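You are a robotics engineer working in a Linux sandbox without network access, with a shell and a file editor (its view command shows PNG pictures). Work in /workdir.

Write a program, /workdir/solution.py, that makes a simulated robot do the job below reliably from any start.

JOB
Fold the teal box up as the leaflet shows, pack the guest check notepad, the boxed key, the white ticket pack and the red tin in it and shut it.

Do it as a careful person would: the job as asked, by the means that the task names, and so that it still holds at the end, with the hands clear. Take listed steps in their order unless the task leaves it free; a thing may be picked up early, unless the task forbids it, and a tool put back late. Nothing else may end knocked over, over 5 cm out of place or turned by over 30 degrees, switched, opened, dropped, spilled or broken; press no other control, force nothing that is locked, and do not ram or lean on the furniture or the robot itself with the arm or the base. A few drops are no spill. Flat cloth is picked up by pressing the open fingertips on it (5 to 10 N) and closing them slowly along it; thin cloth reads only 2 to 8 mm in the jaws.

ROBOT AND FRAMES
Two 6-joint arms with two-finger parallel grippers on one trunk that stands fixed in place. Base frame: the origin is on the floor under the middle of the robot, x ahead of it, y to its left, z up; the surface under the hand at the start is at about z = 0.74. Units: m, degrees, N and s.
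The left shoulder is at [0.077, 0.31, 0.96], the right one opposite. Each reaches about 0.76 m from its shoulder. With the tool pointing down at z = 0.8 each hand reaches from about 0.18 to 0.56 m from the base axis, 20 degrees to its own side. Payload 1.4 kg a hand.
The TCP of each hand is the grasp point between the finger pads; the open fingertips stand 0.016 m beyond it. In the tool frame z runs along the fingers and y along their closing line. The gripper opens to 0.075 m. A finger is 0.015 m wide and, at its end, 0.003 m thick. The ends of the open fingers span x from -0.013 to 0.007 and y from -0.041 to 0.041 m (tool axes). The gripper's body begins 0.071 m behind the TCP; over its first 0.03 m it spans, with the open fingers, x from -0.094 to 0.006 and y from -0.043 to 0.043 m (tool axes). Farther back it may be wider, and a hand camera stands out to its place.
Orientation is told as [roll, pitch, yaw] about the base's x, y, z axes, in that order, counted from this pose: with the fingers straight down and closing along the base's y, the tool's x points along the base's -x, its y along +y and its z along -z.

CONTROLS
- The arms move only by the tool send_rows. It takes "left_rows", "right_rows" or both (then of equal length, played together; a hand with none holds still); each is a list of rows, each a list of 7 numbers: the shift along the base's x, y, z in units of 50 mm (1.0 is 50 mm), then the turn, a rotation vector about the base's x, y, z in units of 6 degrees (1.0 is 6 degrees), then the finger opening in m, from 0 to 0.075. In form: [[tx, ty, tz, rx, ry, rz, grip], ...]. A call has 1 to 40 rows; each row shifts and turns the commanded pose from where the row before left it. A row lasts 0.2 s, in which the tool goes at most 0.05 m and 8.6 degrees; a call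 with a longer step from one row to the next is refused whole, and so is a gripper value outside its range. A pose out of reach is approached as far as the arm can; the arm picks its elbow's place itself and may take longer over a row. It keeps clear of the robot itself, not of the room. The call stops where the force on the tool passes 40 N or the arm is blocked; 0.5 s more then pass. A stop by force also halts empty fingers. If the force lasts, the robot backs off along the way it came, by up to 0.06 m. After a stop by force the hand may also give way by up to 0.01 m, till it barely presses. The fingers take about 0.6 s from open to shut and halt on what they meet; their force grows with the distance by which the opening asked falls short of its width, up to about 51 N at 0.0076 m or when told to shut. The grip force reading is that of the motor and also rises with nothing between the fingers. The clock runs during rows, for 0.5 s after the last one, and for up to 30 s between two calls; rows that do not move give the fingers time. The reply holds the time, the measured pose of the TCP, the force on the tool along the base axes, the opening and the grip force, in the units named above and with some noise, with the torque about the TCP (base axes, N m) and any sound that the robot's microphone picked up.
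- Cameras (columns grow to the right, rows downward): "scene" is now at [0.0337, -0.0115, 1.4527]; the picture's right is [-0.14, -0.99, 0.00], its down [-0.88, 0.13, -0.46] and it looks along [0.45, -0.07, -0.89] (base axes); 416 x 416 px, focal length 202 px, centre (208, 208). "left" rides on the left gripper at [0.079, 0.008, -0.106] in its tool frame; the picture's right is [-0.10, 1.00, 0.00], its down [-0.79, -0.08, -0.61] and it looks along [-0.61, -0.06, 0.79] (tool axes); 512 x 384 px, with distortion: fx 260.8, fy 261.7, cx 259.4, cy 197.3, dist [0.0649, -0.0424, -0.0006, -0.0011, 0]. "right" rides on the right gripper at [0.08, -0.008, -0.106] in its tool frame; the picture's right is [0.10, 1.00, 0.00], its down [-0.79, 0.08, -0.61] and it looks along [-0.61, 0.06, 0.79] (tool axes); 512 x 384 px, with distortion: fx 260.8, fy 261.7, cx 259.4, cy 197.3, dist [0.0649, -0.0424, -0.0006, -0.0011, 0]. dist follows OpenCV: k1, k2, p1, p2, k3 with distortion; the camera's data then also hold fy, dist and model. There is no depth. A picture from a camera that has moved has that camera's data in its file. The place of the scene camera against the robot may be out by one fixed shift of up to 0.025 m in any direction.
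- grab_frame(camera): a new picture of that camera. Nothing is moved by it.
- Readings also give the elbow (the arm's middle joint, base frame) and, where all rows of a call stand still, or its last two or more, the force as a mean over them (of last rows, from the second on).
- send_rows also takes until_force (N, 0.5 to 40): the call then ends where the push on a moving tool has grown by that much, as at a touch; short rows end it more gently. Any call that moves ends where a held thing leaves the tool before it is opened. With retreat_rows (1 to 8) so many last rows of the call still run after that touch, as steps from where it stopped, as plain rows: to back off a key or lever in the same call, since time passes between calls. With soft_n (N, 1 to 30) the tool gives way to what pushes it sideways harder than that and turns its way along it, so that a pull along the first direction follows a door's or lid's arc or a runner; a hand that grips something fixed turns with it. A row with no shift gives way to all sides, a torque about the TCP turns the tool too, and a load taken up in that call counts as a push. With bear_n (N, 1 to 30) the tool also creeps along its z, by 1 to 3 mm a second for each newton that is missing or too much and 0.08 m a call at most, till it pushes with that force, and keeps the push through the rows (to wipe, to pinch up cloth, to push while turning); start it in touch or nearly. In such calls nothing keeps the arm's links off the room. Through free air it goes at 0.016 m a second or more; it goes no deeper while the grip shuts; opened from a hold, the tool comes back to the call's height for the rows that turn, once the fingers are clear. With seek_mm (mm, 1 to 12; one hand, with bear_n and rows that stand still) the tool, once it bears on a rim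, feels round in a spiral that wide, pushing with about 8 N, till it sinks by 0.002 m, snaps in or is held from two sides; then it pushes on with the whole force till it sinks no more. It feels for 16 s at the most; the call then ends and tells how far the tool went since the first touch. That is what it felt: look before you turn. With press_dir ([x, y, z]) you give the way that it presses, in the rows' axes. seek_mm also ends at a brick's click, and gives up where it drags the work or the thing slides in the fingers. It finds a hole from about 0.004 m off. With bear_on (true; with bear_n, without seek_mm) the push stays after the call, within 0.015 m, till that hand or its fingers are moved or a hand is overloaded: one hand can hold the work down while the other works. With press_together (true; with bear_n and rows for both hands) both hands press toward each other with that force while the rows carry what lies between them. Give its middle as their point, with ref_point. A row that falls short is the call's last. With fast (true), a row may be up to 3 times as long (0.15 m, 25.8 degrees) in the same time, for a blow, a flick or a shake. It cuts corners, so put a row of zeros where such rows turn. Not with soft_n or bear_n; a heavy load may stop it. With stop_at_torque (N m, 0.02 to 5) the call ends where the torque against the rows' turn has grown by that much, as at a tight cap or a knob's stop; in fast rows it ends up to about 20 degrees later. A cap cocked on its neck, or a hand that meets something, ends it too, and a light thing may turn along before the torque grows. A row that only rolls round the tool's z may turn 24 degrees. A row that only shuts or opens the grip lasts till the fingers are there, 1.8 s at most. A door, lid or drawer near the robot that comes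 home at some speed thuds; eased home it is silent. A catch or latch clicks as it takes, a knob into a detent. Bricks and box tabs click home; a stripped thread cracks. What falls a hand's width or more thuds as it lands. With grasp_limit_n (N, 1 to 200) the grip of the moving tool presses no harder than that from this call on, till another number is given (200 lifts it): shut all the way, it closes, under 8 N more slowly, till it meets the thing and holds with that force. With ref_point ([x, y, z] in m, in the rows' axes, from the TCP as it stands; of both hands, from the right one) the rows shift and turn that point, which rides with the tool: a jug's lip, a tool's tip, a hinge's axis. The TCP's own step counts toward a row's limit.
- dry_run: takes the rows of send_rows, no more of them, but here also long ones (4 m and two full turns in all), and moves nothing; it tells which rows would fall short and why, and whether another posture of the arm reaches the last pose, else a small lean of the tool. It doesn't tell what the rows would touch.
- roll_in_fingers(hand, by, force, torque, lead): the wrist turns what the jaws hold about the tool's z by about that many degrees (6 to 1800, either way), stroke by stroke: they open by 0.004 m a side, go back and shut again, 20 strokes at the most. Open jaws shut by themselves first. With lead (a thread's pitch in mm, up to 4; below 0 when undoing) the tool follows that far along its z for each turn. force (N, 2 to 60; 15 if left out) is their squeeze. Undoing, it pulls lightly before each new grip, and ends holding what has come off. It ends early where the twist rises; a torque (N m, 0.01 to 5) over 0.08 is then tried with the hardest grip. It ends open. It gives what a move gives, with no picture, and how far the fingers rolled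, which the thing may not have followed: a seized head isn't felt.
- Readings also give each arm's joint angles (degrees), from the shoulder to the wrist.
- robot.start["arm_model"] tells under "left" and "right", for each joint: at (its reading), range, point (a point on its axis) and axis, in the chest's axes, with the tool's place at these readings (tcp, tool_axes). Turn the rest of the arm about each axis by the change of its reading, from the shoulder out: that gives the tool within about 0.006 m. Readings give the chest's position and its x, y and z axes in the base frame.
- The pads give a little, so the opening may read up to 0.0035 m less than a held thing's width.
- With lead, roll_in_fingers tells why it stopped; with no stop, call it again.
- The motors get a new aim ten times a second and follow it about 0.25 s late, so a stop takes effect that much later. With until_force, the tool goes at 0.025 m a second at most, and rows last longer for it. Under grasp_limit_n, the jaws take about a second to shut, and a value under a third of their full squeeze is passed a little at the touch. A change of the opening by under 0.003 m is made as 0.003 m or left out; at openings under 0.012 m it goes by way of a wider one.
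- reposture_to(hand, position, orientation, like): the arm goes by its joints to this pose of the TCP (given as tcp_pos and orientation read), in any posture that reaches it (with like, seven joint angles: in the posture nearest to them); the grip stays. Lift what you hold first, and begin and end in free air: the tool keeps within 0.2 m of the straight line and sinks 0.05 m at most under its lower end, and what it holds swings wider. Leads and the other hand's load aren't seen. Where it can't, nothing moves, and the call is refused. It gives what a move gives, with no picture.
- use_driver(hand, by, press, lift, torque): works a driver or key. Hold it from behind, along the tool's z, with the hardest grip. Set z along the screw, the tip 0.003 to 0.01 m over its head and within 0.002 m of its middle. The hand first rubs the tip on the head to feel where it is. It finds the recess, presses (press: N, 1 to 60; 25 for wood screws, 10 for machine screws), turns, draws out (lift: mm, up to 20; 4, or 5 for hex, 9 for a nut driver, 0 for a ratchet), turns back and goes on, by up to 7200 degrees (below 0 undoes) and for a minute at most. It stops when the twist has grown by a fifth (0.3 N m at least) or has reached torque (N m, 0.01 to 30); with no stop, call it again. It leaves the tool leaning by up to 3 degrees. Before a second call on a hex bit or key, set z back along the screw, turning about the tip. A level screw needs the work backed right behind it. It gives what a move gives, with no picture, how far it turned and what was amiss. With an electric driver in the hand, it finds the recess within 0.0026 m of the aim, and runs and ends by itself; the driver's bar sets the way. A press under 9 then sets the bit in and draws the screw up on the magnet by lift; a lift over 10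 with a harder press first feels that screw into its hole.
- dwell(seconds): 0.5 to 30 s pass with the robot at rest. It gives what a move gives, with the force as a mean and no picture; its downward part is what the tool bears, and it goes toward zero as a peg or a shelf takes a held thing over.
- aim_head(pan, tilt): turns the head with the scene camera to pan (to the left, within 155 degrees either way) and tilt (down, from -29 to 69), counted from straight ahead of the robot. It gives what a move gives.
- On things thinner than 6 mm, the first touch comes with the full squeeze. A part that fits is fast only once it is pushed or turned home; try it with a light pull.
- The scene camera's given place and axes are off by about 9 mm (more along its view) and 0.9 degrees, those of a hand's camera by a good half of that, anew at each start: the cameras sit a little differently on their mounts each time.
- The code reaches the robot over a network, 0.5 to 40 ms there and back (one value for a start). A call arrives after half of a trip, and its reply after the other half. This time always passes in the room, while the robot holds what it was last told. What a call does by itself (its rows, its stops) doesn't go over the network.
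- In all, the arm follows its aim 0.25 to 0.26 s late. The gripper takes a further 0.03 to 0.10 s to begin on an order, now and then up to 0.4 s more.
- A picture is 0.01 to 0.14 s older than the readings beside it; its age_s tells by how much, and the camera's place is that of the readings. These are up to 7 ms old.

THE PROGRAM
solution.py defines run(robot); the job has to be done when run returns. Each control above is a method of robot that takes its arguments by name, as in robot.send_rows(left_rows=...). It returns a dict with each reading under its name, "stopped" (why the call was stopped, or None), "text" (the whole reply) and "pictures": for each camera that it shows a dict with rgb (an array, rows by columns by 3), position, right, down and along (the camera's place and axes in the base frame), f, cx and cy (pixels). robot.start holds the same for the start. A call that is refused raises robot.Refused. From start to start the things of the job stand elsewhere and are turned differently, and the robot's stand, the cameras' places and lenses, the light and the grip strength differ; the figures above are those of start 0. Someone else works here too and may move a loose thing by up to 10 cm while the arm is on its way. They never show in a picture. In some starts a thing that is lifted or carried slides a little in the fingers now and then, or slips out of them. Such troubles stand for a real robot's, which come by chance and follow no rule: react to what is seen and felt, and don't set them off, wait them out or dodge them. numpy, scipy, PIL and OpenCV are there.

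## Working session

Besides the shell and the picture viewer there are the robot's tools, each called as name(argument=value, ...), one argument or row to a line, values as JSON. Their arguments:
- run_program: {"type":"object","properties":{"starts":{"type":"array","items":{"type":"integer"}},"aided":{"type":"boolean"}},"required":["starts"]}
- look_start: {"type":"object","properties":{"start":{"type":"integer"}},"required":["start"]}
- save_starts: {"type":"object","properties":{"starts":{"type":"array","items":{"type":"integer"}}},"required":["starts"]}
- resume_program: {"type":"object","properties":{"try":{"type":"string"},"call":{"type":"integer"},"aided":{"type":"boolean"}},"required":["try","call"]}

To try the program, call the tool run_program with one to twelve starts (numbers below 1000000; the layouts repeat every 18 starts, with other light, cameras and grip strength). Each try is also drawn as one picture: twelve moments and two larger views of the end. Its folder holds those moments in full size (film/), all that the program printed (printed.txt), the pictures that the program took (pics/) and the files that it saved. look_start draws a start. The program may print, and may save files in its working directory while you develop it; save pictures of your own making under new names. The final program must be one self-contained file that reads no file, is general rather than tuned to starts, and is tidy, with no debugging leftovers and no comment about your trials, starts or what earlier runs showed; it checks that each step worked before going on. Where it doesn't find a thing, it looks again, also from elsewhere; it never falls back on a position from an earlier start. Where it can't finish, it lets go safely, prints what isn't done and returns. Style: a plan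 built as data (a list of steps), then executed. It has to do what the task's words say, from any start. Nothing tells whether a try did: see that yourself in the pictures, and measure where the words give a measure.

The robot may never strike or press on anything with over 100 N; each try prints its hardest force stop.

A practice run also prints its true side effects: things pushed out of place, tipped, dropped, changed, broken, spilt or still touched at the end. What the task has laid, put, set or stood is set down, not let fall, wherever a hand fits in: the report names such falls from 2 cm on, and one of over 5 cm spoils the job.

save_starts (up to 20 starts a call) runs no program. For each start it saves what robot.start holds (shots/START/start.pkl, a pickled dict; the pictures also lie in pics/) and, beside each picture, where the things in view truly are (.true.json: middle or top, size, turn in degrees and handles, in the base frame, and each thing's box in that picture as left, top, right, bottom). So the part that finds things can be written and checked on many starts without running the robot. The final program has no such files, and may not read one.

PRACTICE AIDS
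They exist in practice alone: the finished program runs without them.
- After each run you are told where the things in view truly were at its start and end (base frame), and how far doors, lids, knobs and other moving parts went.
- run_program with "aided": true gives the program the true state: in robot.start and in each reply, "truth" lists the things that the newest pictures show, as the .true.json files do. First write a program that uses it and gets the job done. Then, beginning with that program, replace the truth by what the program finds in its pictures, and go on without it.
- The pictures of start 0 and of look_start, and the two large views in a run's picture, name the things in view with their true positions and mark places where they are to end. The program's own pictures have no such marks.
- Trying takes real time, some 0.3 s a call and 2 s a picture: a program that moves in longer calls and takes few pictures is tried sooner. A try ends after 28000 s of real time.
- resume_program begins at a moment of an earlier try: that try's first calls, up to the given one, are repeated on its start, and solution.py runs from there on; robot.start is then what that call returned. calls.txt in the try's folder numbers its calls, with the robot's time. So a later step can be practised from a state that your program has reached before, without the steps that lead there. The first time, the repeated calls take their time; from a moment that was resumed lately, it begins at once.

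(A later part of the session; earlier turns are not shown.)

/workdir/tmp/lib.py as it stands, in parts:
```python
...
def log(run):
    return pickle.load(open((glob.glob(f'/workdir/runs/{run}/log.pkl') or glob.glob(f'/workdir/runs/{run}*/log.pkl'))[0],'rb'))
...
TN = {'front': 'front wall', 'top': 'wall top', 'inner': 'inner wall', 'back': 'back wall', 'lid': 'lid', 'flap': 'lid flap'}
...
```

```bash
cd /workdir; cat src/plan.py src/shut.py src/dev.py src/box.py
```

```text
def survey(job):
    """Calibrates on the flat box and maps the table."""
    job.box, views = calibrate(job.rig)
    job.mats = {camera: mat_colour(views[camera], job.box) for camera in views}
    job.rig.table = Table(views['scene'][-1], job.mats['scene'], job.box, {})


def find_things(job):
    """Finds the things, and maps the table again without them."""
    rig = job.rig
    for name in SLOTS:
        locate(job, name)
    rig.park(*HANDS)
    rig.aim_head(*HEAD_POSES[0])
    rig.table = Table(rig.look('scene'), job.mats['scene'], job.box, job.things)


def let_go(job):
    """Opens the hands where they are, draws them back from the work and parks them."""
    rig = job.rig
    for hand in ('right', 'left'):
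        if rig.pose(hand)[2, 3] < TABLE + .17:
            rig.move({hand: [rig.pose(hand)]}, grip={hand: min(rig.gap(hand) + .02, OPEN)}, rest=2)
            back = rig.pose(hand) @ frame(None, -.03 * EZ)
            rig.move({hand: [back, shifted(back, .04 * EZ)]}, step=.02)
        try:
            rig.park(hand)
        except Failed:
            rig.call('reposture_to', hand=hand, position=rig.park_pose(hand)[:3, 3].tolist(), orientation=[0, 0, 30 * SIDE[hand]])
            rig.aim[hand] = rig.read_pose(hand)


PLAN = [('find the box', survey, ()),
        ('find the things', find_things, ()),
        ('fold up one side', fold_side, (1,)),
        ('turn the box so that its lid is on the left', turn_lid_left, ()),
        ('fold up the other side', fold_side, (2,)),
        ('loosen the inner wall', loosen_inner_wall, ()),
        ('turn in the ears', fold_ears, ()),
        ('fold up the front wall and roll the inner wall over the ears', fold_front, ()),
        ('fold up the first wing', fold_panel, ('wing-',)),
        ('fold up the second wing', fold_panel, ('wing+',)),
        ('fold up the flap', fold_panel, ('flap',)),
        ('fold up the back wall', fold_back, ()),
        ('seat the front wall', seat_ridge, ()),
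        ('lay the box ready for packing', lay_ready, ()),
        *((f'pack the {name}', pack, (name,)) for name in SLOTS),
        ('shut the lid', shut, ())]
ATTEMPTS = 4


def carry_out(job, step, arguments):
    """Does a step. After a failure the hands let go, the box is looked at anew and the step is tried again."""
    for attempt in range(ATTEMPTS):
        try:
            if attempt:
                let_go(job)
            if attempt and job.mats:
                job.observe()
            return step(job, *arguments)
        except Failed as failure:
            note('failed', job, failure)
            if attempt == ATTEMPTS - 1:
                raise


def run(robot):
    job = Job(robot)
    for k, (_, step, arguments) in enumerate(PLAN):
        try:
            carry_out(job, step, arguments)
        except Failed as failure:
            print(f'Stopped: {failure}. Not done: ' + '; '.join(what for what, _, _ in PLAN[k:]) + '.')
            with contextlib.suppress(Failed):
                let_go(job)
            return
    print('The box is folded, packed and shut.')


LID = LID_END - LID_Y
SHUT = {'back': 89, 'lid': 91, 'flap': 88}
AJAR = {'back': 84, 'lid': 60}


def on_lid(lid, radius, down=0.0, flap=90, back=90):
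    """(outward, up) from the front wall's crease: a spot on the lid's outside, or so far down the flap's."""
    way = 180 - back - lid
    place = np.array([-2 * HY, 0]) + polar(LID_Y - HY, 180 - back) + polar(radius, way)
    return place + (polar(down, way - flap) + polar(CARD / 2, way - flap + 90) if down else polar(CARD / 2, way + 90))


def push_path(s, box):
    """One fingertip goes down behind the lid and pushes it up and over, till the flap nears the front wall."""
    if box.angles['back'] > 60:
        return [s.pose(5, on_lid(63, .122) + (0, up), -OPEN / 2) for up in (.06, 0)]
    behind = on_lid(0, LID, back=box.angles['back']) - (.015, .015)
    way = [(45, 2, .125, 15), (65, 4, .122, 15), (88, 8, .122, 10), (90, 30, .122, 8), (90, 48, .122, 5), (90, 63, .122, 5)]
    return [s.pose(15, behind + (0, up), -OPEN / 2) for up in (.06, 0)] + [s.pose(lean, on_lid(lid, r, back=back), -OPEN / 2) for back, lid, r, lean in way]


def tuck_path(s, box):
    """One fingertip stays on the lid while the other bends the flap in, leads it behind the front wall and lets go."""
    way = [(63, .119, 45, .034), (63, .116, 62, .036), (63, .112, 85, .036), (63, .108, 110, .032),
           (64, .106, 124, .030), (72, .106, 124, .028), (80, .106, 118, .022)]
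    if box.angles['flap'] < 45:
        way.insert(0, (63, .122, 10, .036))
    tips = [(on_lid(63, .122), on_lid(63, .122) + polar(OPEN, 5))]
    tips += [(on_lid(lid, r), on_lid(lid, LID, down, flap)) for lid, r, flap, down in way]
    tips += [(on_lid(80, .106), outer) for outer in ((.003, .068), (.02, .086))]
    spans = [s.spanning(*pair) for a, b in zip(tips, tips[1:]) for pair in np.linspace(a, b, 5)[1:]]
    return [s.pose(lean, place) for lean, place, _ in spans], [gap for _, _, gap in spans]


def shut_ways(box):
    for slant, flip in itertools.product((0, 15, -15, 25, -25, 32), (1, -1)):
        s = Stance(box, 'front', 0, slant, flip)
        yield Way(s, 'right', push_path(s, box) + tuck_path(s, box)[0][::2], abs(slant) / 5)


def brace_ways(box):
    """The left hand's fingertips behind the back wall, so that the box cannot give way."""
    for lean, flip in itertools.product((45, 50, 53, 38), (1, -1)):
        point = apply(box.T, [0, HY + .001 + .006 * np.cos(np.radians(lean)), .04])
        T = tip_pose(box.T[:3, :3] @ rot(EX, -lean) @ axes(-EZ, flip * EY), point)
        poses = [shifted(T, box.T[:3, :3] @ [0, .035, .015]), T]
        yield Way(poses, 'left', poses, abs(lean - 50) / 10 + (flip < 0))


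def lay_ready(job):
    """Lays the box where it can be both packed and shut."""
    arrange(job, pack_ways(job.box, KEY), shut_ways(job.box), brace_ways(job.box))


def shut(job):
    rig = job.rig
    if job.box.angles['lid'] > 82:
        return
    rig.park('left')
    s = job.choose(shut_ways(job.box), 'the lid')
    path, (tuck, gaps) = push_path(s, job.box), tuck_path(s, job.box)
    rig.travel({'right': path[0]}, grip={'right': OPEN}, height=TABLE + .2)
    job.expect(AJAR, {'back': 70, 'lid': 30}, {**AJAR, 'flap': 25}, SHUT)
    job.right(path[1:], step=.015, rest=1)
    trace(job, s, 'pushed', True)
    away, behind = job.choose(brace_ways(job.box), 'the back wall')
    rig.travel({'left': away}, grip={'left': .06}, height=TABLE + .08)
    rig.move({'left': [behind]}, step=.015, rest=1)
    for k in range(0, len(tuck), 4):
        job.right(tuck[k:k + 4], gaps[k:k + 4], rest=2, grasp_limit_n=200)
        trace(job, s, 'tuck', True)
    lowering = [s.pose(12, on_lid(lid, .106), -gaps[-1] / 2) for lid in (84, 91)]
    job.right(lowering, step=.005, rest=2)
    rig.call('dwell', seconds=15)
    trace(job, s, 'lowered', True)
    job.right([shifted(lowering[-1], up * EZ) for up in (.01, .09)], step=.01, rest=2)
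    rig.move({'left': [away]})
    rig.park('left')
    rig.call('dwell', seconds=10)
    job.observe('right')
    rig.park('right')
    if job.box.angles['lid'] < 82:
        raise Failed('the lid did not stay shut')


import pickle, time, traceback, sys, copy, base64
LOG, TRUE, STATE = [], {}, dict(step=0, shift=None, grip={})
OUT = open('dev.txt', 'w')
np.set_printoptions(precision=3, suppress=True, linewidth=200)
TN = {'front': 'front wall', 'top': 'wall top', 'inner': 'inner wall', 'back': 'back wall', 'lid': 'lid', 'flap': 'lid flap'}
for _n, _w in (('-', 'left'), ('+', 'right')):
    TN.update({'side' + _n: _w + ' side', 'wing' + _n: _w + ' lid wing', 'front ear' + _n: _w + ' front ear', 'back ear' + _n: _w + ' back ear'})
_call = Rig.call
LOOKING = True
JOB = None


def say(*a):
    print(f'#{len(LOG)}', *a, file=OUT, flush=True)


def snapshot():
    job = JOB
    if LOG and job:
        rig = job.rig
        LOG[-1]['after'] = dict(offsets=dict(rig.offsets), mounts=dict(rig.mounts), aim=copy.deepcopy(rig.aim), grip={**rig.grip, **STATE['grip']}, true=dict(TRUE),
                                box=job.box and (job.box.T, dict(job.box.angles)), doubts=job.doubts, mats=job.mats, things=dict(job.things),
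                                table=rig.table and dict(vars(rig.table)), head=rig.head, step=STATE['step'], shift=STATE['shift'])


def restore(job, a):
    rig = job.rig
    rig.offsets, rig.mounts, rig.aim, rig.grip, rig.head = a['offsets'], a['mounts'], dict(a['aim']), dict(a['grip']), a['head']
    job.box, job.doubts, job.mats, job.things = a['box'] and Box(*a['box']), a['doubts'], a['mats'], dict(a['things'])
    if a['table']:
        rig.table = Table.__new__(Table)
        vars(rig.table).update(a['table'])
        rig.table.cells = grid(frame(None, Table.CORNER), *(np.arange(n) * Table.CELL for n in Table.SHAPE))
    TRUE.update(a['true'])
    STATE.update(step=a['step'], shift=a['shift'])


def _logged(self, control, **kw):
    snapshot()
    try:
        r = _call(self, control, **kw)
    except Failed as e:
        say('  !! refused', str(e)[:250])
        raise
    for h in HANDS:
        if h + '_rows' in kw and control == 'send_rows':
            STATE['grip'][h] = kw[h + '_rows'][-1][6]
    rec = {k: v for k, v in r.items() if k not in ('pictures', 'truth', 'arm_model')}
    if control == 'grab_frame':
        for t in r.get('truth') or []:
            TRUE[t['name']] = t
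        rec.update(pictures={kw['camera']: r['pictures'][kw['camera']]}, true=dict(TRUE))
    f, stack = sys._getframe(1), []
    while f and len(stack) < 8:
        stack.append(f.f_code.co_name)
        f = f.f_back
    rec.update(control=control, args=kw, offsets=dict(self.offsets), mounts=dict(self.mounts), stack=stack)
    LOG.append(rec)
    if control == 'send_rows' and (r['stopped'] or 'out of reach' in r['text']):
        say('  ! stop', [s for s in stack if s not in ('send', 'move', 'right')][:3], (r['stopped'] or '')[:110], [l[:150] for l in r['text'].split('\n') if 'reach' in l or 'meet' in l])
    if r.get('heard'):
        say('  heard', r['heard'])
    return r


Rig.call = _logged


def true_box():
    b = TRUE.get('teal box')
    return b and Box(frame(rot(EZ, b['yaw']), [*b['centre'][:2], TABLE]), {n: TRUE.get('teal box ' + t, {}).get('now', 0.0) for n, t in TN.items()})


def true_thing(name):
    t = TRUE.get(name)
    return t and frame(rot(EZ, t['yaw'] + 90 * (t['size'][1] > t['size'][0])), [*t['centre'][:2], t['centre'][2] - THICK / 2])


def where(T):
    return f'({T[0, 3]:.3f},{T[1, 3]:.3f},{yaw_of(T):.0f})'


def told(job, way):
    how = way.how.how if isinstance(way.how, Way) else way.how[0] if isinstance(way.how, tuple) else way.how
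    text = f'{how.name} along {how.along:.3f} slant {how.slant} flip {how.flip}' if isinstance(how, Stance) else how if np.isscalar(how) else ''
    return f'{way.hand} {text} cost {way.cost:.1f} room {min(way.room, 99):.0f}'


def note(kind, job, *a):
    if kind == 'observe':
        cameras, fits, best = a
        box, t, text = fits[best][0], true_box(), ''
        if t:
            STATE['shift'] = box.T @ inv(t.T) if STATE['shift'] is None else STATE['shift']
            e = untwist(inv(STATE['shift'] @ t.T) @ box.T) * [1000, 1000, 1000, 57.3, 57.3, 57.3]
            text = f'err {e[[0, 1, 5]].round().astype(int)} '
        loose = set().union(*job.doubts)
        text += ' '.join(f'{n}:{job.box.angles[n]:.0f}>{box.angles[n]:.0f}' + (f'/{t.angles[n]:.0f}' if t else '') for n in box.angles
                         if n in loose or abs((t or box).angles[n] - job.box.angles[n]) > 7)
        say('  see', *cameras, where(box.T), 'shares', [round(float(s), 2) for _, s in fits], text)
    elif kind == 'choose':
        say(' choose', a[0], a[1] and f'{told(job, a[1])} merit {job.merit(a[1])[0]:.1f}')
    elif kind == 'slide':
        say(' slide', told(job, a[0]), where(job.box.T), '->', where(a[1]))
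    elif kind == 'arrange':
        now, worths, gains, places = a
        if not len(places):
            return say(' arrange: no places')
        say(' arrange', sys._getframe(2).f_code.co_name, where(job.box.T), f'worth {now[0]:.1f} best {worths.max():.1f}', where(places[gains.argmax()]), f'gain {gains.max():.1f}')
    elif kind == 'spot':
        name, view, finds = a
        t = true_thing(name)
        if t is not None and STATE['shift'] is None and true_box():
            STATE['shift'] = job.box.T @ inv(true_box().T)
        say('  spot', name, view.camera, *(f'{where(T)} {s:.2f}' for T, s in finds), '' if t is None or STATE['shift'] is None else f'true {where(STATE["shift"] @ t)} z {t[2, 3]:.3f}')
    elif kind == 'carry':
        say(' carry', a[0], told(job, a[2]), f'merit {a[1]:.1f}', where(job.things[a[0]]), '->', where(a[3]))
    elif kind == 'nudge':
        say(' nudge', a[0], where(job.box.T))
    elif kind == 'failed':
        say('FAILED', a[0])
        print('failed', len(LOG), a[0])
    else:
        say(' ', kind, *a)


def trace(job, s, tag, look=False):
    rig = job.rig
    g = rig.gap('right')
    tips = np.r_[s.tip(rig, -g / 2), s.tip(rig, g / 2)] * 1000
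    F = s.K[:3, :3].T @ rig.force('right')
    text = f"   {s.name} {tag} {tips.round().astype(int)} lean {s.lean(rig):.1f} gap {g * 1000:.1f} {rig.reply['right_grip_force']} F {F.round().astype(int)} {rig.torque('right') @ s.K[:3, 1]:.2f} "
    if look and LOOKING and TRUE:
        rig.call('grab_frame', camera='right')
        t = true_box()
        text += ' '.join(f'{n}:{a:.0f}' for n, a in t.angles.items() if abs(a - job.box.angles[n]) > 4) + ' ' + where(t.T if STATE['shift'] is None else STATE['shift'] @ t.T)
    say(text)


def steps(job, first=None, last=None):
    for k in range(STATE['step'] if first is None else first, len(PLAN) if last is None else last + 1):
        what, step, arguments = PLAN[k]
        STATE['step'] = k
        say(f'STEP {k} {what}', f"t={job.rig.reply['clock']:.0f}")
        carry_out(job, step, arguments)
    print('done', len(LOG))


def main(job):
    steps(job)


def run(robot):
    global JOB
    job = JOB = Job(robot)
    if RESUME:
        import zlib
        r = pickle.loads(zlib.decompress(base64.b64decode(RESUME)))
        restore(job, r)
        LOG.extend({'control': 'none', 'text': ''} for _ in range(r['n']))
    try:
        main(job)
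    except Failed as e:
        print('STOPPED in step', STATE['step'], e)
        say('STOPPED', e)
    except Exception:
        print(traceback.format_exc(limit=-3))
        say(traceback.format_exc())
    finally:
        snapshot()
        say('END', f"t={job.rig.reply['clock']:.0f}", job.rig.reply.get('stops so far'))
        pickle.dump(LOG, open('log.pkl', 'wb'))


# The box, in its own frame: origin under the middle of the floor panel, y toward the lid, z up.
CARD = 0.002
HX, HY, WALL = 0.101, 0.0745, 0.055
EAR_Y, EAR_END = 0.0722, 0.1313
LID_Y, LID_END, LID_X = 0.1297, 0.2716, 0.0973
TOP_Y, INNER_Y, INNER_END = -0.1296, -0.134, -0.1873
WING_X, FLAP_END = 0.1455, 0.3195


def _panels():
    """name: (parent, point on the crease, axis of the crease, outline as it lies flat)."""
    def strip(x0, y0, x1, y1):
        return [(-x0, y0), (x0, y0), (x1, y1), (-x1, y1)]
    P = {'floor': (None, (0, 0), EZ, strip(HX, -HY, HX, HY)),
         'front': ('floor', (0, -HY), -EX, strip(HX, -HY, HX, TOP_Y)),
         'top': ('front', (0, TOP_Y), -EX, strip(.099, TOP_Y, .099, INNER_Y)),
         'inner': ('top', (0, INNER_Y), -EX, strip(.0985, INNER_Y, .0955, INNER_END)),
         'back': ('floor', (0, HY), EX, strip(HX, HY, HX, LID_Y)),
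         'lid': ('back', (0, LID_Y), EX, strip(LID_X, LID_Y, LID_X, LID_END)),
         'flap': ('lid', (0, LID_END), EX, strip(.094, LID_END, .081, FLAP_END))}
    wing = [(LID_X, .1335), (.1135, .1405), (.126, .1535), (.137, .170), (WING_X, .189), (WING_X, .2487), (LID_X, .2675)]
    ear = [(.1035, EAR_Y), (.1545, EAR_Y), (.1545, .113), (.144, EAR_END), (.1035, EAR_END)]
    for s, n in ((-1, '-'), (1, '+')):
        P['side' + n] = ('floor', (s * HX, 0), -s * EY, [(s * HX, -EAR_Y), (s * .156, -EAR_Y), (s * .156, EAR_Y), (s * HX, EAR_Y)])
        P['wing' + n] = ('lid', (s * LID_X, 0), -s * EY, [(s * x, y) for x, y in wing])
        for t, e in ((-1, 'front ear'), (1, 'back ear')):
            P[e + n] = ('side' + n, (0, t * EAR_Y), t * EX, [(s * x, t * y) for x, y in ear])
    return {name: (parent, np.array([*point, CARD / 2]), axis, np.array(outline))
            for name, (parent, point, axis, outline) in P.items()}


PANELS = _panels()
NAMES = list(PANELS)


def carried_by(name):
    """The creases between a panel and the floor."""
    return [] if name == 'floor' else [name] + carried_by(PANELS[name][0])


def depth_inside(outline, xy):
    """How far points lie inside a convex outline; below zero outside it."""
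    along = np.roll(outline, -1, 0) - outline
    inward = np.column_stack([-along[:, 1], along[:, 0]]) / np.linalg.norm(along, axis=1)[:, None]
    inward *= np.sign(np.dot(outline.mean(0) - outline[0], inward[0]))
    return (xy @ inward.T - (outline * inward).sum(1)).min(-1)


class Box:
    """Where the box lies and how far each of its creases is bent."""

    def __init__(self, T, angles=None):
        self.T = T
        self.angles = dict.fromkeys(NAMES[1:], 0.0) if angles is None else dict(angles)
        self.frames = {'floor': T}
        for name, (parent, point, axis, _) in list(PANELS.items())[1:]:
            self.frames[name] = self.frames[parent] @ about(axis, point, self.angles[name])

    def bent(self, angles):
        return Box(self.T, {**self.angles, **angles})

    def at(self, T):
        return Box(T, self.angles)

    def corners(self, name):
        outline = PANELS[name][3]
        return apply(self.frames[name], np.column_stack([outline, np.full(len(outline), CARD / 2)]))

    def hides(self, eye, pts, slack=0.004):
        """Which points have card between them and the eye."""
        hidden = np.zeros(len(pts), bool)
        far = np.linalg.norm(pts - eye, axis=1)
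        for name, F in self.frames.items():
            e, P = apply(inv(F), eye), apply(inv(F), pts)
            s = (CARD / 2 - e[2]) / (P[:, 2] - e[2] + 1e-12)
            hidden |= (s > 0) & ((1 - s) * far > slack) & (depth_inside(PANELS[name][3], e[:2] + s[:, None] * (P - e)[:, :2]) > 0)
        return hidden
```

```bash
cd /workdir; cat tmp/d.sh; W=170 tmp/d.sh 067_start25 395 700
```

```text
#!/bin/bash
# d.sh RUN [FROM [TO]] : the dev log, shortened
awk -v a=${2:-0} -v b=${3:-99999} '{n=substr($1,2)+0; if (substr($1,1,1)!="#" || (n>=a && n<=b)) print}' $(ls -d /workdir/runs/$1 2>/dev/null || ls -d /workdir/runs/$1* | head -1)/dev.txt | cut -c1-${W:-200} | grep -v "^#[0-9]* *\(side\|inner\|front\|wing\|flap\)[-+]* \(press\|pinch\)"
#401   see right (0.397,-0.239,0) shares [0.86] err [-2  0  0] 
#401  arrange fold_front (0.397,-0.239,0) worth 11.4 best 6.8 (0.395,-0.240,0) gain -4.6
#401  choose the lid left  cost 0.0 room 99 merit 12.0
#404  choose the inner wall right inner along -0.015 slant 0 flip -1 cost 0.4 room 19 merit 11.0
#407   see right (0.400,-0.238,0) shares [0.68] err [2 1 0] 
#413    inner climbed [ 0 32  1 32] lean -0.2 gap 1.0 57.9 F [1 1 1] 0.06 top:7 inner:79 side+:85 (0.398,-0.241,0)
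#416    front raised [-24  76 -23  77] lean 54.9 gap 1.0 58.1 F [ 3 -2  2] -0.13 front:91 top:3 inner:51 side-:84 front ear-:93 side+:82 front ear+:92 (0.400,-0.240,0)
#421   see right (0.401,-0.240,-0) shares [0.66, 0.61, 0.56] err [2 0 0] front:42>47/50 top:8>10/1 side+:90>88/82
#421  choose the front wall right front along -0.010 slant 0 flip -1 cost 0.0 room 99 merit 7.8
#425    front up [-20  76  17  51] lean -34.8 gap 45.0 0.0 F [2 1 1] -0.01 front:88 top:3 inner:53 side-:83 front ear-:89 side+:80 front ear+:89 (0.399,-0.240,0)
#434    front rolled [-4 30  1 30] lean -0.4 gap 5.2 35.3 F [-1 -2 13] -0.18 front:90 top:53 inner:127 front ear-:90 front ear+:90 (0.399,-0.240,0)
#437    front heel 0 [-17  32   4  30] lean -4.0 gap 20.3 1.3 F [-2  3  0] 0.04 front:89 top:37 inner:117 front ear-:90 front ear+:90 (0.395,-0.241,-1)
#439    front heel 12 [-16  25   4  24] lean -4.0 gap 20.3 1.3 F [-1 -3 14] -0.14 front:89 top:44 inner:115 front ear-:90 front ear+:90 (0.395,-0.241,-1)
#441    front heel 25 [-19  20   1  19] lean -4.4 gap 20.3 0.1 F [ 2 -3 27] -0.24 front:90 top:86 inner:76 front ear-:90 front ear+:90 (0.395,-0.241,-1)
#443    front heel 0 [-15  23   5  23] lean -1.2 gap 20.3 0.9 F [ 0 -1  1] 0.03 front:89 top:73 inner:89 front ear-:90 front ear+:90 (0.395,-0.241,-1)
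#447    front heel 8 [-5 22  2 22] lean 0.2 gap 6.2 6.4 F [ 0 -1 10] -0.04 front:90 top:72 inner:108 front ear-:90 front ear+:90 (0.395,-0.241,-1)
#449    front heel 15 [-5 20  2 21] lean 0.2 gap 6.5 7.4 F [-1 -3 15] -0.12 front:90 top:80 inner:100 front ear-:90 front ear+:90 (0.395,-0.241,-1)
#450   heard click, click
#451    front heel 28 [-4 19  2 19] lean 0.1 gap 6.5 7.8 F [ 0  1 28] -0.14 front:90 top:89 inner:92 front ear-:90 front ear+:90 (0.395,-0.241,-1)
#453    front heel 30 [-7 17 -1 17] lean -0.3 gap 6.5 7.3 F [ 5 -1 30] -0.17 front:90 top:89 inner:92 front ear-:90 front ear+:90 (0.395,-0.241,-1)
#458   see right (0.395,-0.240,-1) shares [0.72, 0.66] err [0 1 0] front:90>91/90 top:88>89/88 inner:92>93/91
#458 STEP 8 fold up the first wing t=767
#458  arrange fold_panel (0.395,-0.240,-1) worth -114.5 best 11.0 (0.530,-0.400,40) gain 123.1
#459  slide right side- along 0.000 slant 0 flip -1 cost 0.0 room 99 (0.395,-0.240,-1) -> (0.530,-0.400,40)
#462   see right (0.395,-0.241,-0) shares [0.65] err [ 0 -1  0] 
#471   see right (0.533,-0.399,41) shares [0.69] err [ 3 -3  1] 
#471  arrange fold_panel (0.533,-0.399,41) worth 11.0 best 11.0 (0.530,-0.400,40) gain -0.0
#471  choose the wing- right wing- along 0.215 slant 0 flip -1 cost 0.0 room 30 merit 8.0
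#474   see right (0.532,-0.398,40) shares [0.87] err [ 2 -2  0] 
#477    wing- planted [-10  -1  60  -1] lean -0.4 gap 69.9 0.1 F [ 1  1 16] 0.54 
#484    wing- pry | 2 -6 57 12 18 | 4 -6 57 12 20 | 12 -7 57 8 18 | 23 -4 37 0 14 | 28 -1 16 0 13 [-1  1 13  9] lean 27.9 gap 16.4 0.0 F [ 1 -1 13] 0.08 wing-:7 (0.528,-0
#485  choose the wing- right wing- along 0.215 slant 0 flip -1 cost 0.0 room 30 merit 8.0
#488   see right (0.530,-0.399,41) shares [0.83] err [2 0 1] 
#491    wing- planted [-12   0  60  -1] lean -0.7 gap 71.5 0.0 F [ 1  1 14] 0.49 
#498    wing- pry | 2 -10 61 9 18 | 4 -10 61 8 18 | 12 -10 59 8 20 | 24 -0 45 10 18 | 30 -2 45 10 14 [-2  1 37 24] lean 30.2 gap 44.7 9.6 F [ 1  0 14] 0.29 wing-:37 (0.53
#499  choose the wing- right wing- along 0.215 slant 0 flip -1 cost 0.0 room 30 merit 7.9
#502   see right (0.533,-0.399,40) shares [0.87, 0.88] err [2 0 0] wing-:13>17/14
#506   ! stop ['climb', 'take_panel', 'fold_panel'] stopped in row 2 (right hand): the force on the tool passed its limit at 40 N (the readings are from after the []
#511    wing- climbed [-4 35 -3 35] lean -0.7 gap 0.8 58.4 F [0 0 4] 0.09 wing-:89 (0.536,-0.396,40)
#514    wing- held [-20  30 -19  31] lean 31.1 gap 0.8 58.0 F [0 0 7] -0.06 wing-:121 (0.536,-0.396,40)
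#517  choose the wing- right wing- along 0.215 slant 0 flip -1 cost 0.0 room 30 merit 8.0
#520   see right (0.535,-0.396,40) shares [0.88, 0.81, 0.79] err [ 1 -1  0] wing-:71>67/66
#524    wing- pinned [-33  -1  42   0] lean 0.8 gap 74.9 0.0 F [-1  0 12] 0.44 
#527    wing- swept [-29   1 -16  12] lean 39.0 gap 16.6 0.1 F [ 3  0 11] 0.01 wing-:145 (0.533,-0.397,40)
#529  choose the wing- right wing- along 0.215 slant 0 flip -1 cost 0.0 room 30 merit 8.0
#532   see right (0.534,-0.397,40) shares [0.86, 0.87] err [ 1 -1  0] wing-:90>86/86
#532 STEP 9 fold up the second wing t=881
#532  choose the wing+ right wing+ along 0.215 slant 0 flip 1 cost 0.0 room 30 merit 12.0
#535   see right (0.535,-0.395,40) shares [0.78] err [3 0 0] 
#538    wing+ planted [-15   1  55  -1] lean -1.6 gap 69.7 0.0 F [-4  0 16] -0.55 
#545    wing+ pry | 1 -10 58 9 22 | 4 -10 58 8 20 | 12 -9 55 8 20 | 23 -4 38 0 14 | 28 -1 17 0 12 [-1  1 14  9] lean 28.4 gap 16.9 0.0 F [ 1 -3 12] 0.04 wing+:8 (0.536,-0
#546  choose the wing+ right wing+ along 0.215 slant 0 flip 1 cost 0.0 room 30 merit 12.0
#549   see right (0.537,-0.393,39) shares [0.74] err [ 2 -2  0] wing+:0>0/8
#552    wing+ planted [-15   1  57  -1] lean -1.5 gap 71.8 0.0 F [-2  1 15] -0.40 
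#559    wing+ pry | 2 -6 57 5 20 | 4 -5 55 12 21 | 12 -6 55 9 20 | 24 -1 44 9 15 | 30 -1 44 9 12 [-1  1 38 23] lean 29.6 gap 44.5 9.3 F [ 2 -1 12] 0.26 wing-:86 wing+:37 
#560  choose the wing+ right wing+ along 0.215 slant 0 flip 1 cost 0.0 room 30 merit 12.0
#563   see right (0.539,-0.392,39) shares [0.76, 0.78] err [2 0 0] wing+:13>15/14
#571    wing+ climbed [-3 35 -2 35] lean -0.7 gap 1.0 57.8 F [0 0 6] 0.04 wing-:86 wing+:89 (0.535,-0.394,39)
#574    wing+ held [-21  29 -20  30] lean 31.2 gap 0.8 58.4 F [-1  1  8] -0.08 wing-:86 wing+:121 (0.537,-0.394,39)
#577  choose the wing+ right wing+ along 0.215 slant 0 flip 1 cost 0.0 room 30 merit 12.0
#580   see right (0.539,-0.394,39) shares [0.75, 0.62, 0.6] err [4 0 0] wing+:71>66/66
#584    wing+ pinned [-36   1  38   1] lean -0.0 gap 74.9 0.0 F [-1  0 12] 0.41 
#587    wing+ swept [-34   1 -21  12] lean 38.2 gap 17.2 0.0 F [ 2  0 11] -0.07 wing-:86 wing+:144 (0.538,-0.395,39)
#589  choose the wing+ right wing+ along 0.215 slant 0 flip 1 cost 0.0 room 30 merit 12.0
#592   see right (0.541,-0.392,39) shares [0.71, 0.66] err [4 0 0] wing+:90>95/86
#592 STEP 10 fold up the flap t=966
#592  choose the flap right flap along 0.000 slant 0 flip 1 cost 0.0 room 16 merit 12.0
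#595   see right (0.537,-0.394,39) shares [0.81] err [0 2 0] 
#598    flap planted [-12   0  58  -2] lean -1.0 gap 69.9 0.3 F [ 0 -2 16] 0.37 
#605    flap pry | 1 -8 59 10 18 | 4 -9 59 10 22 | 12 -6 56 10 19 | 24 -5 53 7 20 | 30 -0 44 16 20 [ 0  1 38 24] lean 30.4 gap 44.2 16.4 F [-1 -2 20] 0.37 flap:32 wing-:8
#606  choose the flap right flap along 0.000 slant 0 flip 1 cost 0.0 room 16 merit 12.0
#609   see right (0.536,-0.396,39) shares [0.93, 0.91] err [-2  1  0] flap:13>12/10
#617    flap climbed [-6 37 -5 37] lean -1.7 gap 1.0 57.8 F [-1  1  7] 0.09 flap:87 wing-:86 wing+:85 (0.544,-0.401,39)
#620    flap held [-13  37 -12  37] lean 15.3 gap 0.8 57.7 F [0 0 6] -0.01 flap:105 wing-:86 wing+:85 (0.544,-0.400,39)
#623  choose the flap right flap along 0.000 slant 0 flip 1 cost 0.0 room 16 merit 12.0
#626   see right (0.543,-0.401,39) shares [0.86, 0.43, 0.42] err [-1  2  0] flap:61>63/61
#626 STEP 11 fold up the back wall t=1016
#626  arrange fold_back (0.543,-0.401,39) worth -125.9 best 11.7 (0.440,-0.360,40) gain 136.7
#626  slide right side- along 0.000 slant 0 flip -1 cost 0.0 room 99 (0.543,-0.401,39) -> (0.440,-0.360,40)
#629   see right (0.550,-0.403,40) shares [0.58] err [ 3 -4  0] 
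#636   see right (0.441,-0.358,40) shares [0.71] err [ 1 -1  0] 
#636  arrange fold_back (0.441,-0.358,40) worth 11.7 best 11.7 (0.440,-0.360,40) gain -0.0
#636  choose the front wall right front along 0.000 slant 0 flip -1 cost 3.3 room 30 merit 8.7
#639   see right (0.441,-0.357,40) shares [0.72] err [2 0 0] 
#643    front tipping [-25  73 -20  75] lean 17.1 gap 5.7 58.0 F [1 1 1] 0.16 back:13 wing-:86 wing+:85 (0.432,-0.353,40)
#645    front tipping [-63 106 -58 110] lean 34.6 gap 7.0 57.6 F [-1  1  3] 0.87 top:81 inner:99 back:22 lid:4 wing-:86 wing+:85 (0.415,-0.333,43)
#647    front tipping [-101  139  -98  144] lean 54.8 gap 5.7 58.0 F [ 0 -1  3] 0.25 top:68 inner:112 back:51 wing-:86 back ear-:87 wing+:85 back ear+:87 (0.415,-0.327,45
#649    front tipping [-145  147 -143  153] lean 74.3 gap 5.5 58.0 F [1 0 2] 0.04 top:68 inner:112 back:73 wing-:86 back ear-:88 wing+:85 back ear+:88 (0.406,-0.314,44)
#651    front tipped [-145  147 -143  152] lean 74.2 gap 5.5 57.8 F [0 0 2] 0.07 top:67 inner:113 back:74 wing-:85 back ear-:88 wing+:85 back ear+:88 (0.406,-0.314,44)
#653    front back [-6 42  0 42] lean 0.7 gap 5.5 58.2 F [-1 -1  1] 0.04 top:67 inner:113 wing-:85 wing+:85 (0.438,-0.358,41)
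#657   see (0.419,-0.338,41) shares [0.51, 0.53] err [ 0 24  0] front:90>90/53 top:88>89/47 inner:92>93/63 back:27>28/27
#657 STEP 12 seat the front wall t=1064
#657  arrange seat_ridge (0.419,-0.338,41) worth 8.5 best 12.0 (0.410,-0.340,45) gain 2.8
#657  slide right side- along 0.000 slant 0 flip -1 cost 0.0 room 99 (0.419,-0.338,41) -> (0.410,-0.340,45)
#660   see right (0.443,-0.354,44) shares [0.27, 0.39] err [ 7 -4  2] front:90>90/53 top:88>88/47 inner:92>92/63 back:27>1/27
#660   see right (0.443,-0.354,44) shares [0.27, 0.39] err [ 7 -4  2] front:90>90/53 top:88>88/47 inner:92>92/63 back:27>1/27
#660 FAILED the box does not look as it should
#664   see (0.419,-0.337,42) shares [0.53, 0.53] err [ 1 24  0] front:90>90/53 top:88>89/47 inner:92>93/63 back:27>21/27
#664  arrange seat_ridge (0.419,-0.337,42) worth 8.5 best 12.0 (0.410,-0.340,45) gain 2.7
#664  slide right side- along 0.000 slant 0 flip -1 cost 0.0 room 99 (0.419,-0.337,42) -> (0.410,-0.340,45)
#667   see right (0.424,-0.337,45) shares [0.41, 0.42] err [ 4 22  4] front:90>90/53 top:88>87/47 inner:92>91/63 back:27>20/27
#667   see right (0.424,-0.337,45) shares [0.41, 0.42] err [ 4 22  4] front:90>90/53 top:88>87/47 inner:92>91/63 back:27>20/27
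#667 FAILED the box does not look as it should
#671   see (0.419,-0.338,42) shares [0.52, 0.53] err [ 0 24  0] front:90>90/53 top:88>89/47 inner:92>93/63 back:27>20/27
#671  arrange seat_ridge (0.419,-0.338,42) worth 8.5 best 12.0 (0.410,-0.340,45) gain 2.7
#671  slide right side- along 0.000 slant 0 flip -1 cost 0.0 room 99 (0.419,-0.338,42) -> (0.410,-0.340,45)
#674   see right (0.444,-0.354,44) shares [0.19, 0.39] err [ 8 -4  3] front:90>90/53 top:88>88/47 inner:92>92/63 back:27>1/27
#674   see right (0.444,-0.354,44) shares [0.19, 0.39] err [ 8 -4  3] front:90>90/53 top:88>88/47 inner:92>92/63 back:27>1/27
#674 FAILED the box does not look as it should
#678   see (0.419,-0.338,41) shares [0.52, 0.52] err [ 0 25  0] front:90>90/53 top:88>89/47 inner:92>93/63 back:27>20/27
#678  arrange seat_ridge (0.419,-0.338,41) worth 8.6 best 12.0 (0.410,-0.340,45) gain 2.6
#678  slide right side- along 0.000 slant 0 flip -1 cost 0.0 room 99 (0.419,-0.338,41) -> (0.410,-0.340,45)
#681   see right (0.436,-0.343,45) shares [0.28, 0.3] err [10 10  4] front:90>90/53 top:88>87/47 inner:92>91/63 back:27>24/27
#681   see right (0.436,-0.343,45) shares [0.28, 0.3] err [10 10  4] front:90>90/53 top:88>87/47 inner:92>91/63 back:27>24/27
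#681 FAILED the box does not look as it should
#681 STOPPED the box does not look as it should
#681 END t=1092 1, the hardest at 40 N
```

```bash
cd /workdir; cat tmp/show.py; cat tmp/lib.py
```

```text
import sys; sys.path.insert(0,'tmp')
from lib import *
import cv2,numpy as np
L=log(sys.argv[1]); sc=float(sys.argv[2]); ims=[]
for a in sys.argv[3:]:
    r=L[int(a)-1]; im=np.ascontiguousarray(list(r['pictures'].values())[0]['rgb'])
    im=cv2.resize(im,None,fx=sc,fy=sc,interpolation=cv2.INTER_AREA if sc<1 else cv2.INTER_CUBIC); cv2.putText(im,a,(3,14),0,.5,(255,0,255),2); ims.append(im)
sheet(ims,min(len(ims),max(1,int(1560//(512*sc)))))
import sys,pickle,glob,os
CORE=open('/workdir/src/ORDER').read().split()
def load(*files):
    src=''.join(open('/workdir/src/'+f).read() for f in files)
    g={}; open('/tmp/_cat.py','w').write(src); exec(compile(src,'/tmp/_cat.py','exec'),g); return {k:v for k,v in g.items() if not k.startswith('__')}
def log(run):
    return pickle.load(open((glob.glob(f'/workdir/runs/{run}/log.pkl') or glob.glob(f'/workdir/runs/{run}*/log.pkl'))[0],'rb'))
def replay(G,r,cal=None):
    """a Rig standing at a log record"""
    class R:
        start=r;Refused=KeyError
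        def grab_frame(s,camera): return r
    rig=G['Rig'](R());c=cal or r
    rig.offsets=dict(c['offsets']);rig.mounts=dict(c['mounts'])
    return rig
def view_of(G,r,cal=None):
    return replay(G,r,cal).look(r['args']['camera'])
TN = {'front': 'front wall', 'top': 'wall top', 'inner': 'inner wall', 'back': 'back wall', 'lid': 'lid', 'flap': 'lid flap'}
for _n, _w in (('-', 'left'), ('+', 'right')):
    TN.update({'side' + _n: _w + ' side', 'wing' + _n: _w + ' lid wing', 'front ear' + _n: _w + ' front ear', 'back ear' + _n: _w + ' back ear'})
def tbox(G,r):
    T=r['true'];b=T['teal box']
    return G['Box'](G['frame'](G['rot'](G['EZ'],b['yaw']),[*b['centre'][:2],.74]),{n:T.get('teal box '+t,{}).get('now',0.) for n,t in TN.items()})
def draw(G,v,box,sc=1.0,label=''):
    import cv2,numpy as np
    im=cv2.resize(v.rgb,None,fx=sc,fy=sc,interpolation=cv2.INTER_CUBIC)
    k,P,uv,out=G['rim_in_view'](v,box)
    if len(k):
        o,f=G['rim_offsets'](v,k,uv,out,3)
        for p,a,b in zip(uv,o,f): cv2.circle(im,tuple(int(x) for x in((p+.5)*sc-.5)*4),int(4*max(sc*.7,1)),(255,255,0) if b and abs(a)<1.2 else (255,0,0),-1,shift=2)
    cv2.putText(im,label,(3,14),0,.5,(255,0,255),2)
    return im
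def sheet(ims,cols,out='/workdir/tmp/a.png'):
    import cv2,numpy as np
    H=max(i.shape[0] for i in ims);W=max(i.shape[1] for i in ims)
    ims=[cv2.copyMakeBorder(i,0,H-i.shape[0],0,W-i.shape[1],0) for i in ims]
    while len(ims)%cols: ims.append(ims[0]*0)
    cv2.imwrite(out,np.vstack([np.hstack(ims[i:i+cols]) for i in range(0,len(ims),cols)])[...,::-1])
def job_at(G,run,n):
    """Job and Rig as they stood after call n of a run"""
    r=log(run)[n-1]; a=r['after']; rig=replay(G,r,a); rig.aim=a['aim']; job=G['Job'](rig)
    vars(job).update({k:G['Box'](*v[1:]) if isinstance(v,tuple) and len(v)==3 and isinstance(v[0],str) else v for k,v in a['job'].items()})
    return job
```

```bash
cd /workdir; cat > tmp/ang.py <<'E'
import sys; sys.path.insert(0,'/workdir/tmp')
from lib import *
L=log(sys.argv[1]); a,b=int(sys.argv[2]),int(sys.argv[3]); names=sys.argv[4].split(',') if len(sys.argv)>4 else list(TN)
print('    ',' '.join(f'{n[-6:] if len(n)<7 else n[0]+n[-4:]:>6}' for n in names))
for k in range(a,min(b,len(L))+1):
    r=L[k-1]
    if r.get('control')=='grab_frame' and r.get('true'):
        T=r['true']; print(k,' '.join(f"{T.get('teal box '+TN[n],{}).get('now',0):6.1f}" for n in names), f"z {T['teal box']['centre'][2]:.3f}", r['stack'][1] if r['stack'][0] in('look','trace') else r['stack'][0])
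E
python3 tmp/ang.py 067_start25 380 460; python3 tmp/ang.py 067_start25 636 657; ls runs | tail -30
```

```text
      front    top  inner   back    lid   flap  side-  wing-  fear-  bear-  side+  wing+  fear+  bear+
389    0.8    1.2   46.7   -0.6    0.4    1.2   87.7   -0.0   82.8   82.5   85.3    0.2   81.9   82.3 z 0.741 spot
391    0.8    1.2   46.7   -0.6    0.4    1.2   87.7   -0.0   82.8   82.5   85.3    0.2   81.9   82.3 z 0.741 observe
393    0.8    1.2   46.7   -0.6    0.4    1.2   87.7   -0.0   82.8   82.5   85.3    0.2   81.9   82.3 z 0.741 observe
394    0.8    1.2   46.7   -0.6    0.4    1.2   87.7   -0.0   82.8   82.5   85.3    0.2   81.9   82.3 z 0.741 observe
400    0.7    1.2   46.7   -0.0    0.0    1.2   87.8   -0.0   82.8   82.5   85.2    0.2   81.9   82.3 z 0.741 observe
401    0.7    1.2   46.7   -0.0    0.0    1.2   87.8   -0.0   82.8   82.5   85.2    0.2   81.9   82.3 z 0.741 observe
406    0.7    1.1   46.7   -0.0   -0.0    1.2   87.8    0.2   82.8   82.5   85.2    0.2   81.8   82.3 z 0.741 observe
407    0.7    1.1   46.7   -0.0   -0.0    1.2   87.8    0.2   82.8   82.5   85.2    0.2   81.8   82.3 z 0.741 observe
413    3.5    7.1   78.8   -0.0    0.0    1.2   87.6    0.2   82.6   82.5   85.2    0.2   81.6   82.3 z 0.741 climb
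416   90.7    3.3   51.1   -0.0   -0.0    1.2   84.2    0.4   92.7   82.5   82.2    0.2   92.0   82.3 z 0.741 raise_front
420   49.6    1.2   45.7   -0.0   -0.0    1.2   84.2    0.4   83.0   82.5   82.2    0.2   82.0   82.3 z 0.741 observe
421   49.6    1.2   45.7   -0.0   -0.0    1.2   84.2    0.4   83.0   82.5   82.2    0.2   82.0   82.3 z 0.741 observe
425   87.8    2.7   53.4   -0.0   -0.0    1.1   82.7    0.4   89.2   82.5   80.5    0.2   89.2   82.3 z 0.741 roll_inner
434   90.5   52.9  126.6   -0.0    1.4    1.1   87.8    0.4   90.0   82.5   87.8    0.2   90.0   82.3 z 0.742 roll_inner
437   89.2   37.1  117.1   -0.0    0.5    1.1   88.2    0.4   89.6   82.5   88.2    0.2   89.5   82.3 z 0.741 press_ridge
439   89.3   44.2  114.6   -0.0    0.5    1.1   88.3    0.4   89.6   82.5   88.3    0.2   89.6   82.3 z 0.741 press_ridge
441   90.5   85.9   75.6   -0.0   -0.0    1.1   89.1    0.4   90.4   82.5   89.1    0.2   90.3   82.3 z 0.741 press_ridge
443   88.8   72.8   89.3   -0.0   -0.0    1.1   89.0    0.4   89.5   82.5   88.9    0.2   89.5   82.3 z 0.741 press_ridge
447   89.8   72.1  108.1   -0.0    0.1    1.1   88.9    0.4   89.6   82.5   88.7    0.2   89.6   82.3 z 0.741 press_ridge
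449   89.6   80.3  100.1   -0.0    0.1    1.1   88.9    0.4   89.6   82.5   88.9    0.2   89.6   82.3 z 0.741 press_ridge
451   89.6   88.6   91.9   -0.0    0.2    1.1   89.2    0.4   89.6   82.5   89.2    0.2   89.6   82.3 z 0.741 press_ridge
453   90.0   88.8   91.7   -0.0   -0.0    1.1   89.2    0.4   90.0   82.5   89.2    0.2   90.0   82.3 z 0.741 press_ridge
457   89.5   88.3   90.9   -0.0   -0.0    1.1   89.2    0.4   89.6   82.5   89.2    0.2   90.0   82.3 z 0.741 observe
458   89.5   88.3   90.9   -0.0   -0.0    1.1   89.2    0.4   89.6   82.3   89.2    0.2   90.0   82.3 z 0.741 observe
      front    top  inner   back    lid   flap  side-  wing-  fear-  bear-  side+  wing+  fear+  bear+
636   89.5   88.0   91.3   -0.1    0.0   61.2   89.5   85.5   89.6   81.0   89.1   85.4   90.0   80.8 z 0.741 observe
638   89.5   88.0   91.3   -0.1    0.1   61.2   89.5   85.5   89.6   81.0   89.1   85.4   90.0   80.8 z 0.741 observe
639   89.5   88.0   91.3   -0.1    0.1   61.2   89.5   85.5   89.6   81.0   89.1   85.4   90.0   80.8 z 0.741 observe
643   90.4   88.5   92.0   13.4    2.3   61.2   89.5   85.5   89.6   81.0   89.2   85.4   90.0   80.8 z 0.763 fold_back
645   90.4   81.1   99.3   21.5    4.2   61.2   89.5   85.5   89.6   81.6   88.7   85.3   90.0   81.4 z 0.784 fold_back
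647   90.4   68.4  111.8   50.9    2.3   61.2   89.5   85.5   89.6   86.7   88.6   85.3   90.0   86.7 z 0.804 fold_back
649   90.4   67.8  112.3   73.4    0.9   61.2   89.5   85.5   89.6   88.5   88.6   85.3   90.0   88.5 z 0.813 fold_back
651   90.4   67.2  112.8   73.7    0.8   61.2   89.5   85.4   89.6   88.5   88.6   85.3   90.0   88.5 z 0.813 fold_back
653   90.3   67.1  113.0   28.4    0.9   61.2   89.5   85.4   89.6   83.5   88.6   85.3   90.0   83.5 z 0.747 fold_back
657   52.7   46.9   63.2   26.7    0.1   61.2   87.4   85.4   89.6   81.9   85.2   85.3   90.0   81.8 z 0.775 observe
053_start0
054_start0
055_start0
056_start0
057_start0
058_start0
059_start0
060_start1
060_start12
060_start3
060_start5
060_start8
060_start9
061_start0
062_start0
062_start18
063_start3
064_start1
065_start0
065_start10
065_start11
065_start14
065_start3
065_start4
067_start20
067_start23
067_start25
067_start27
067_start30
067_start33
```

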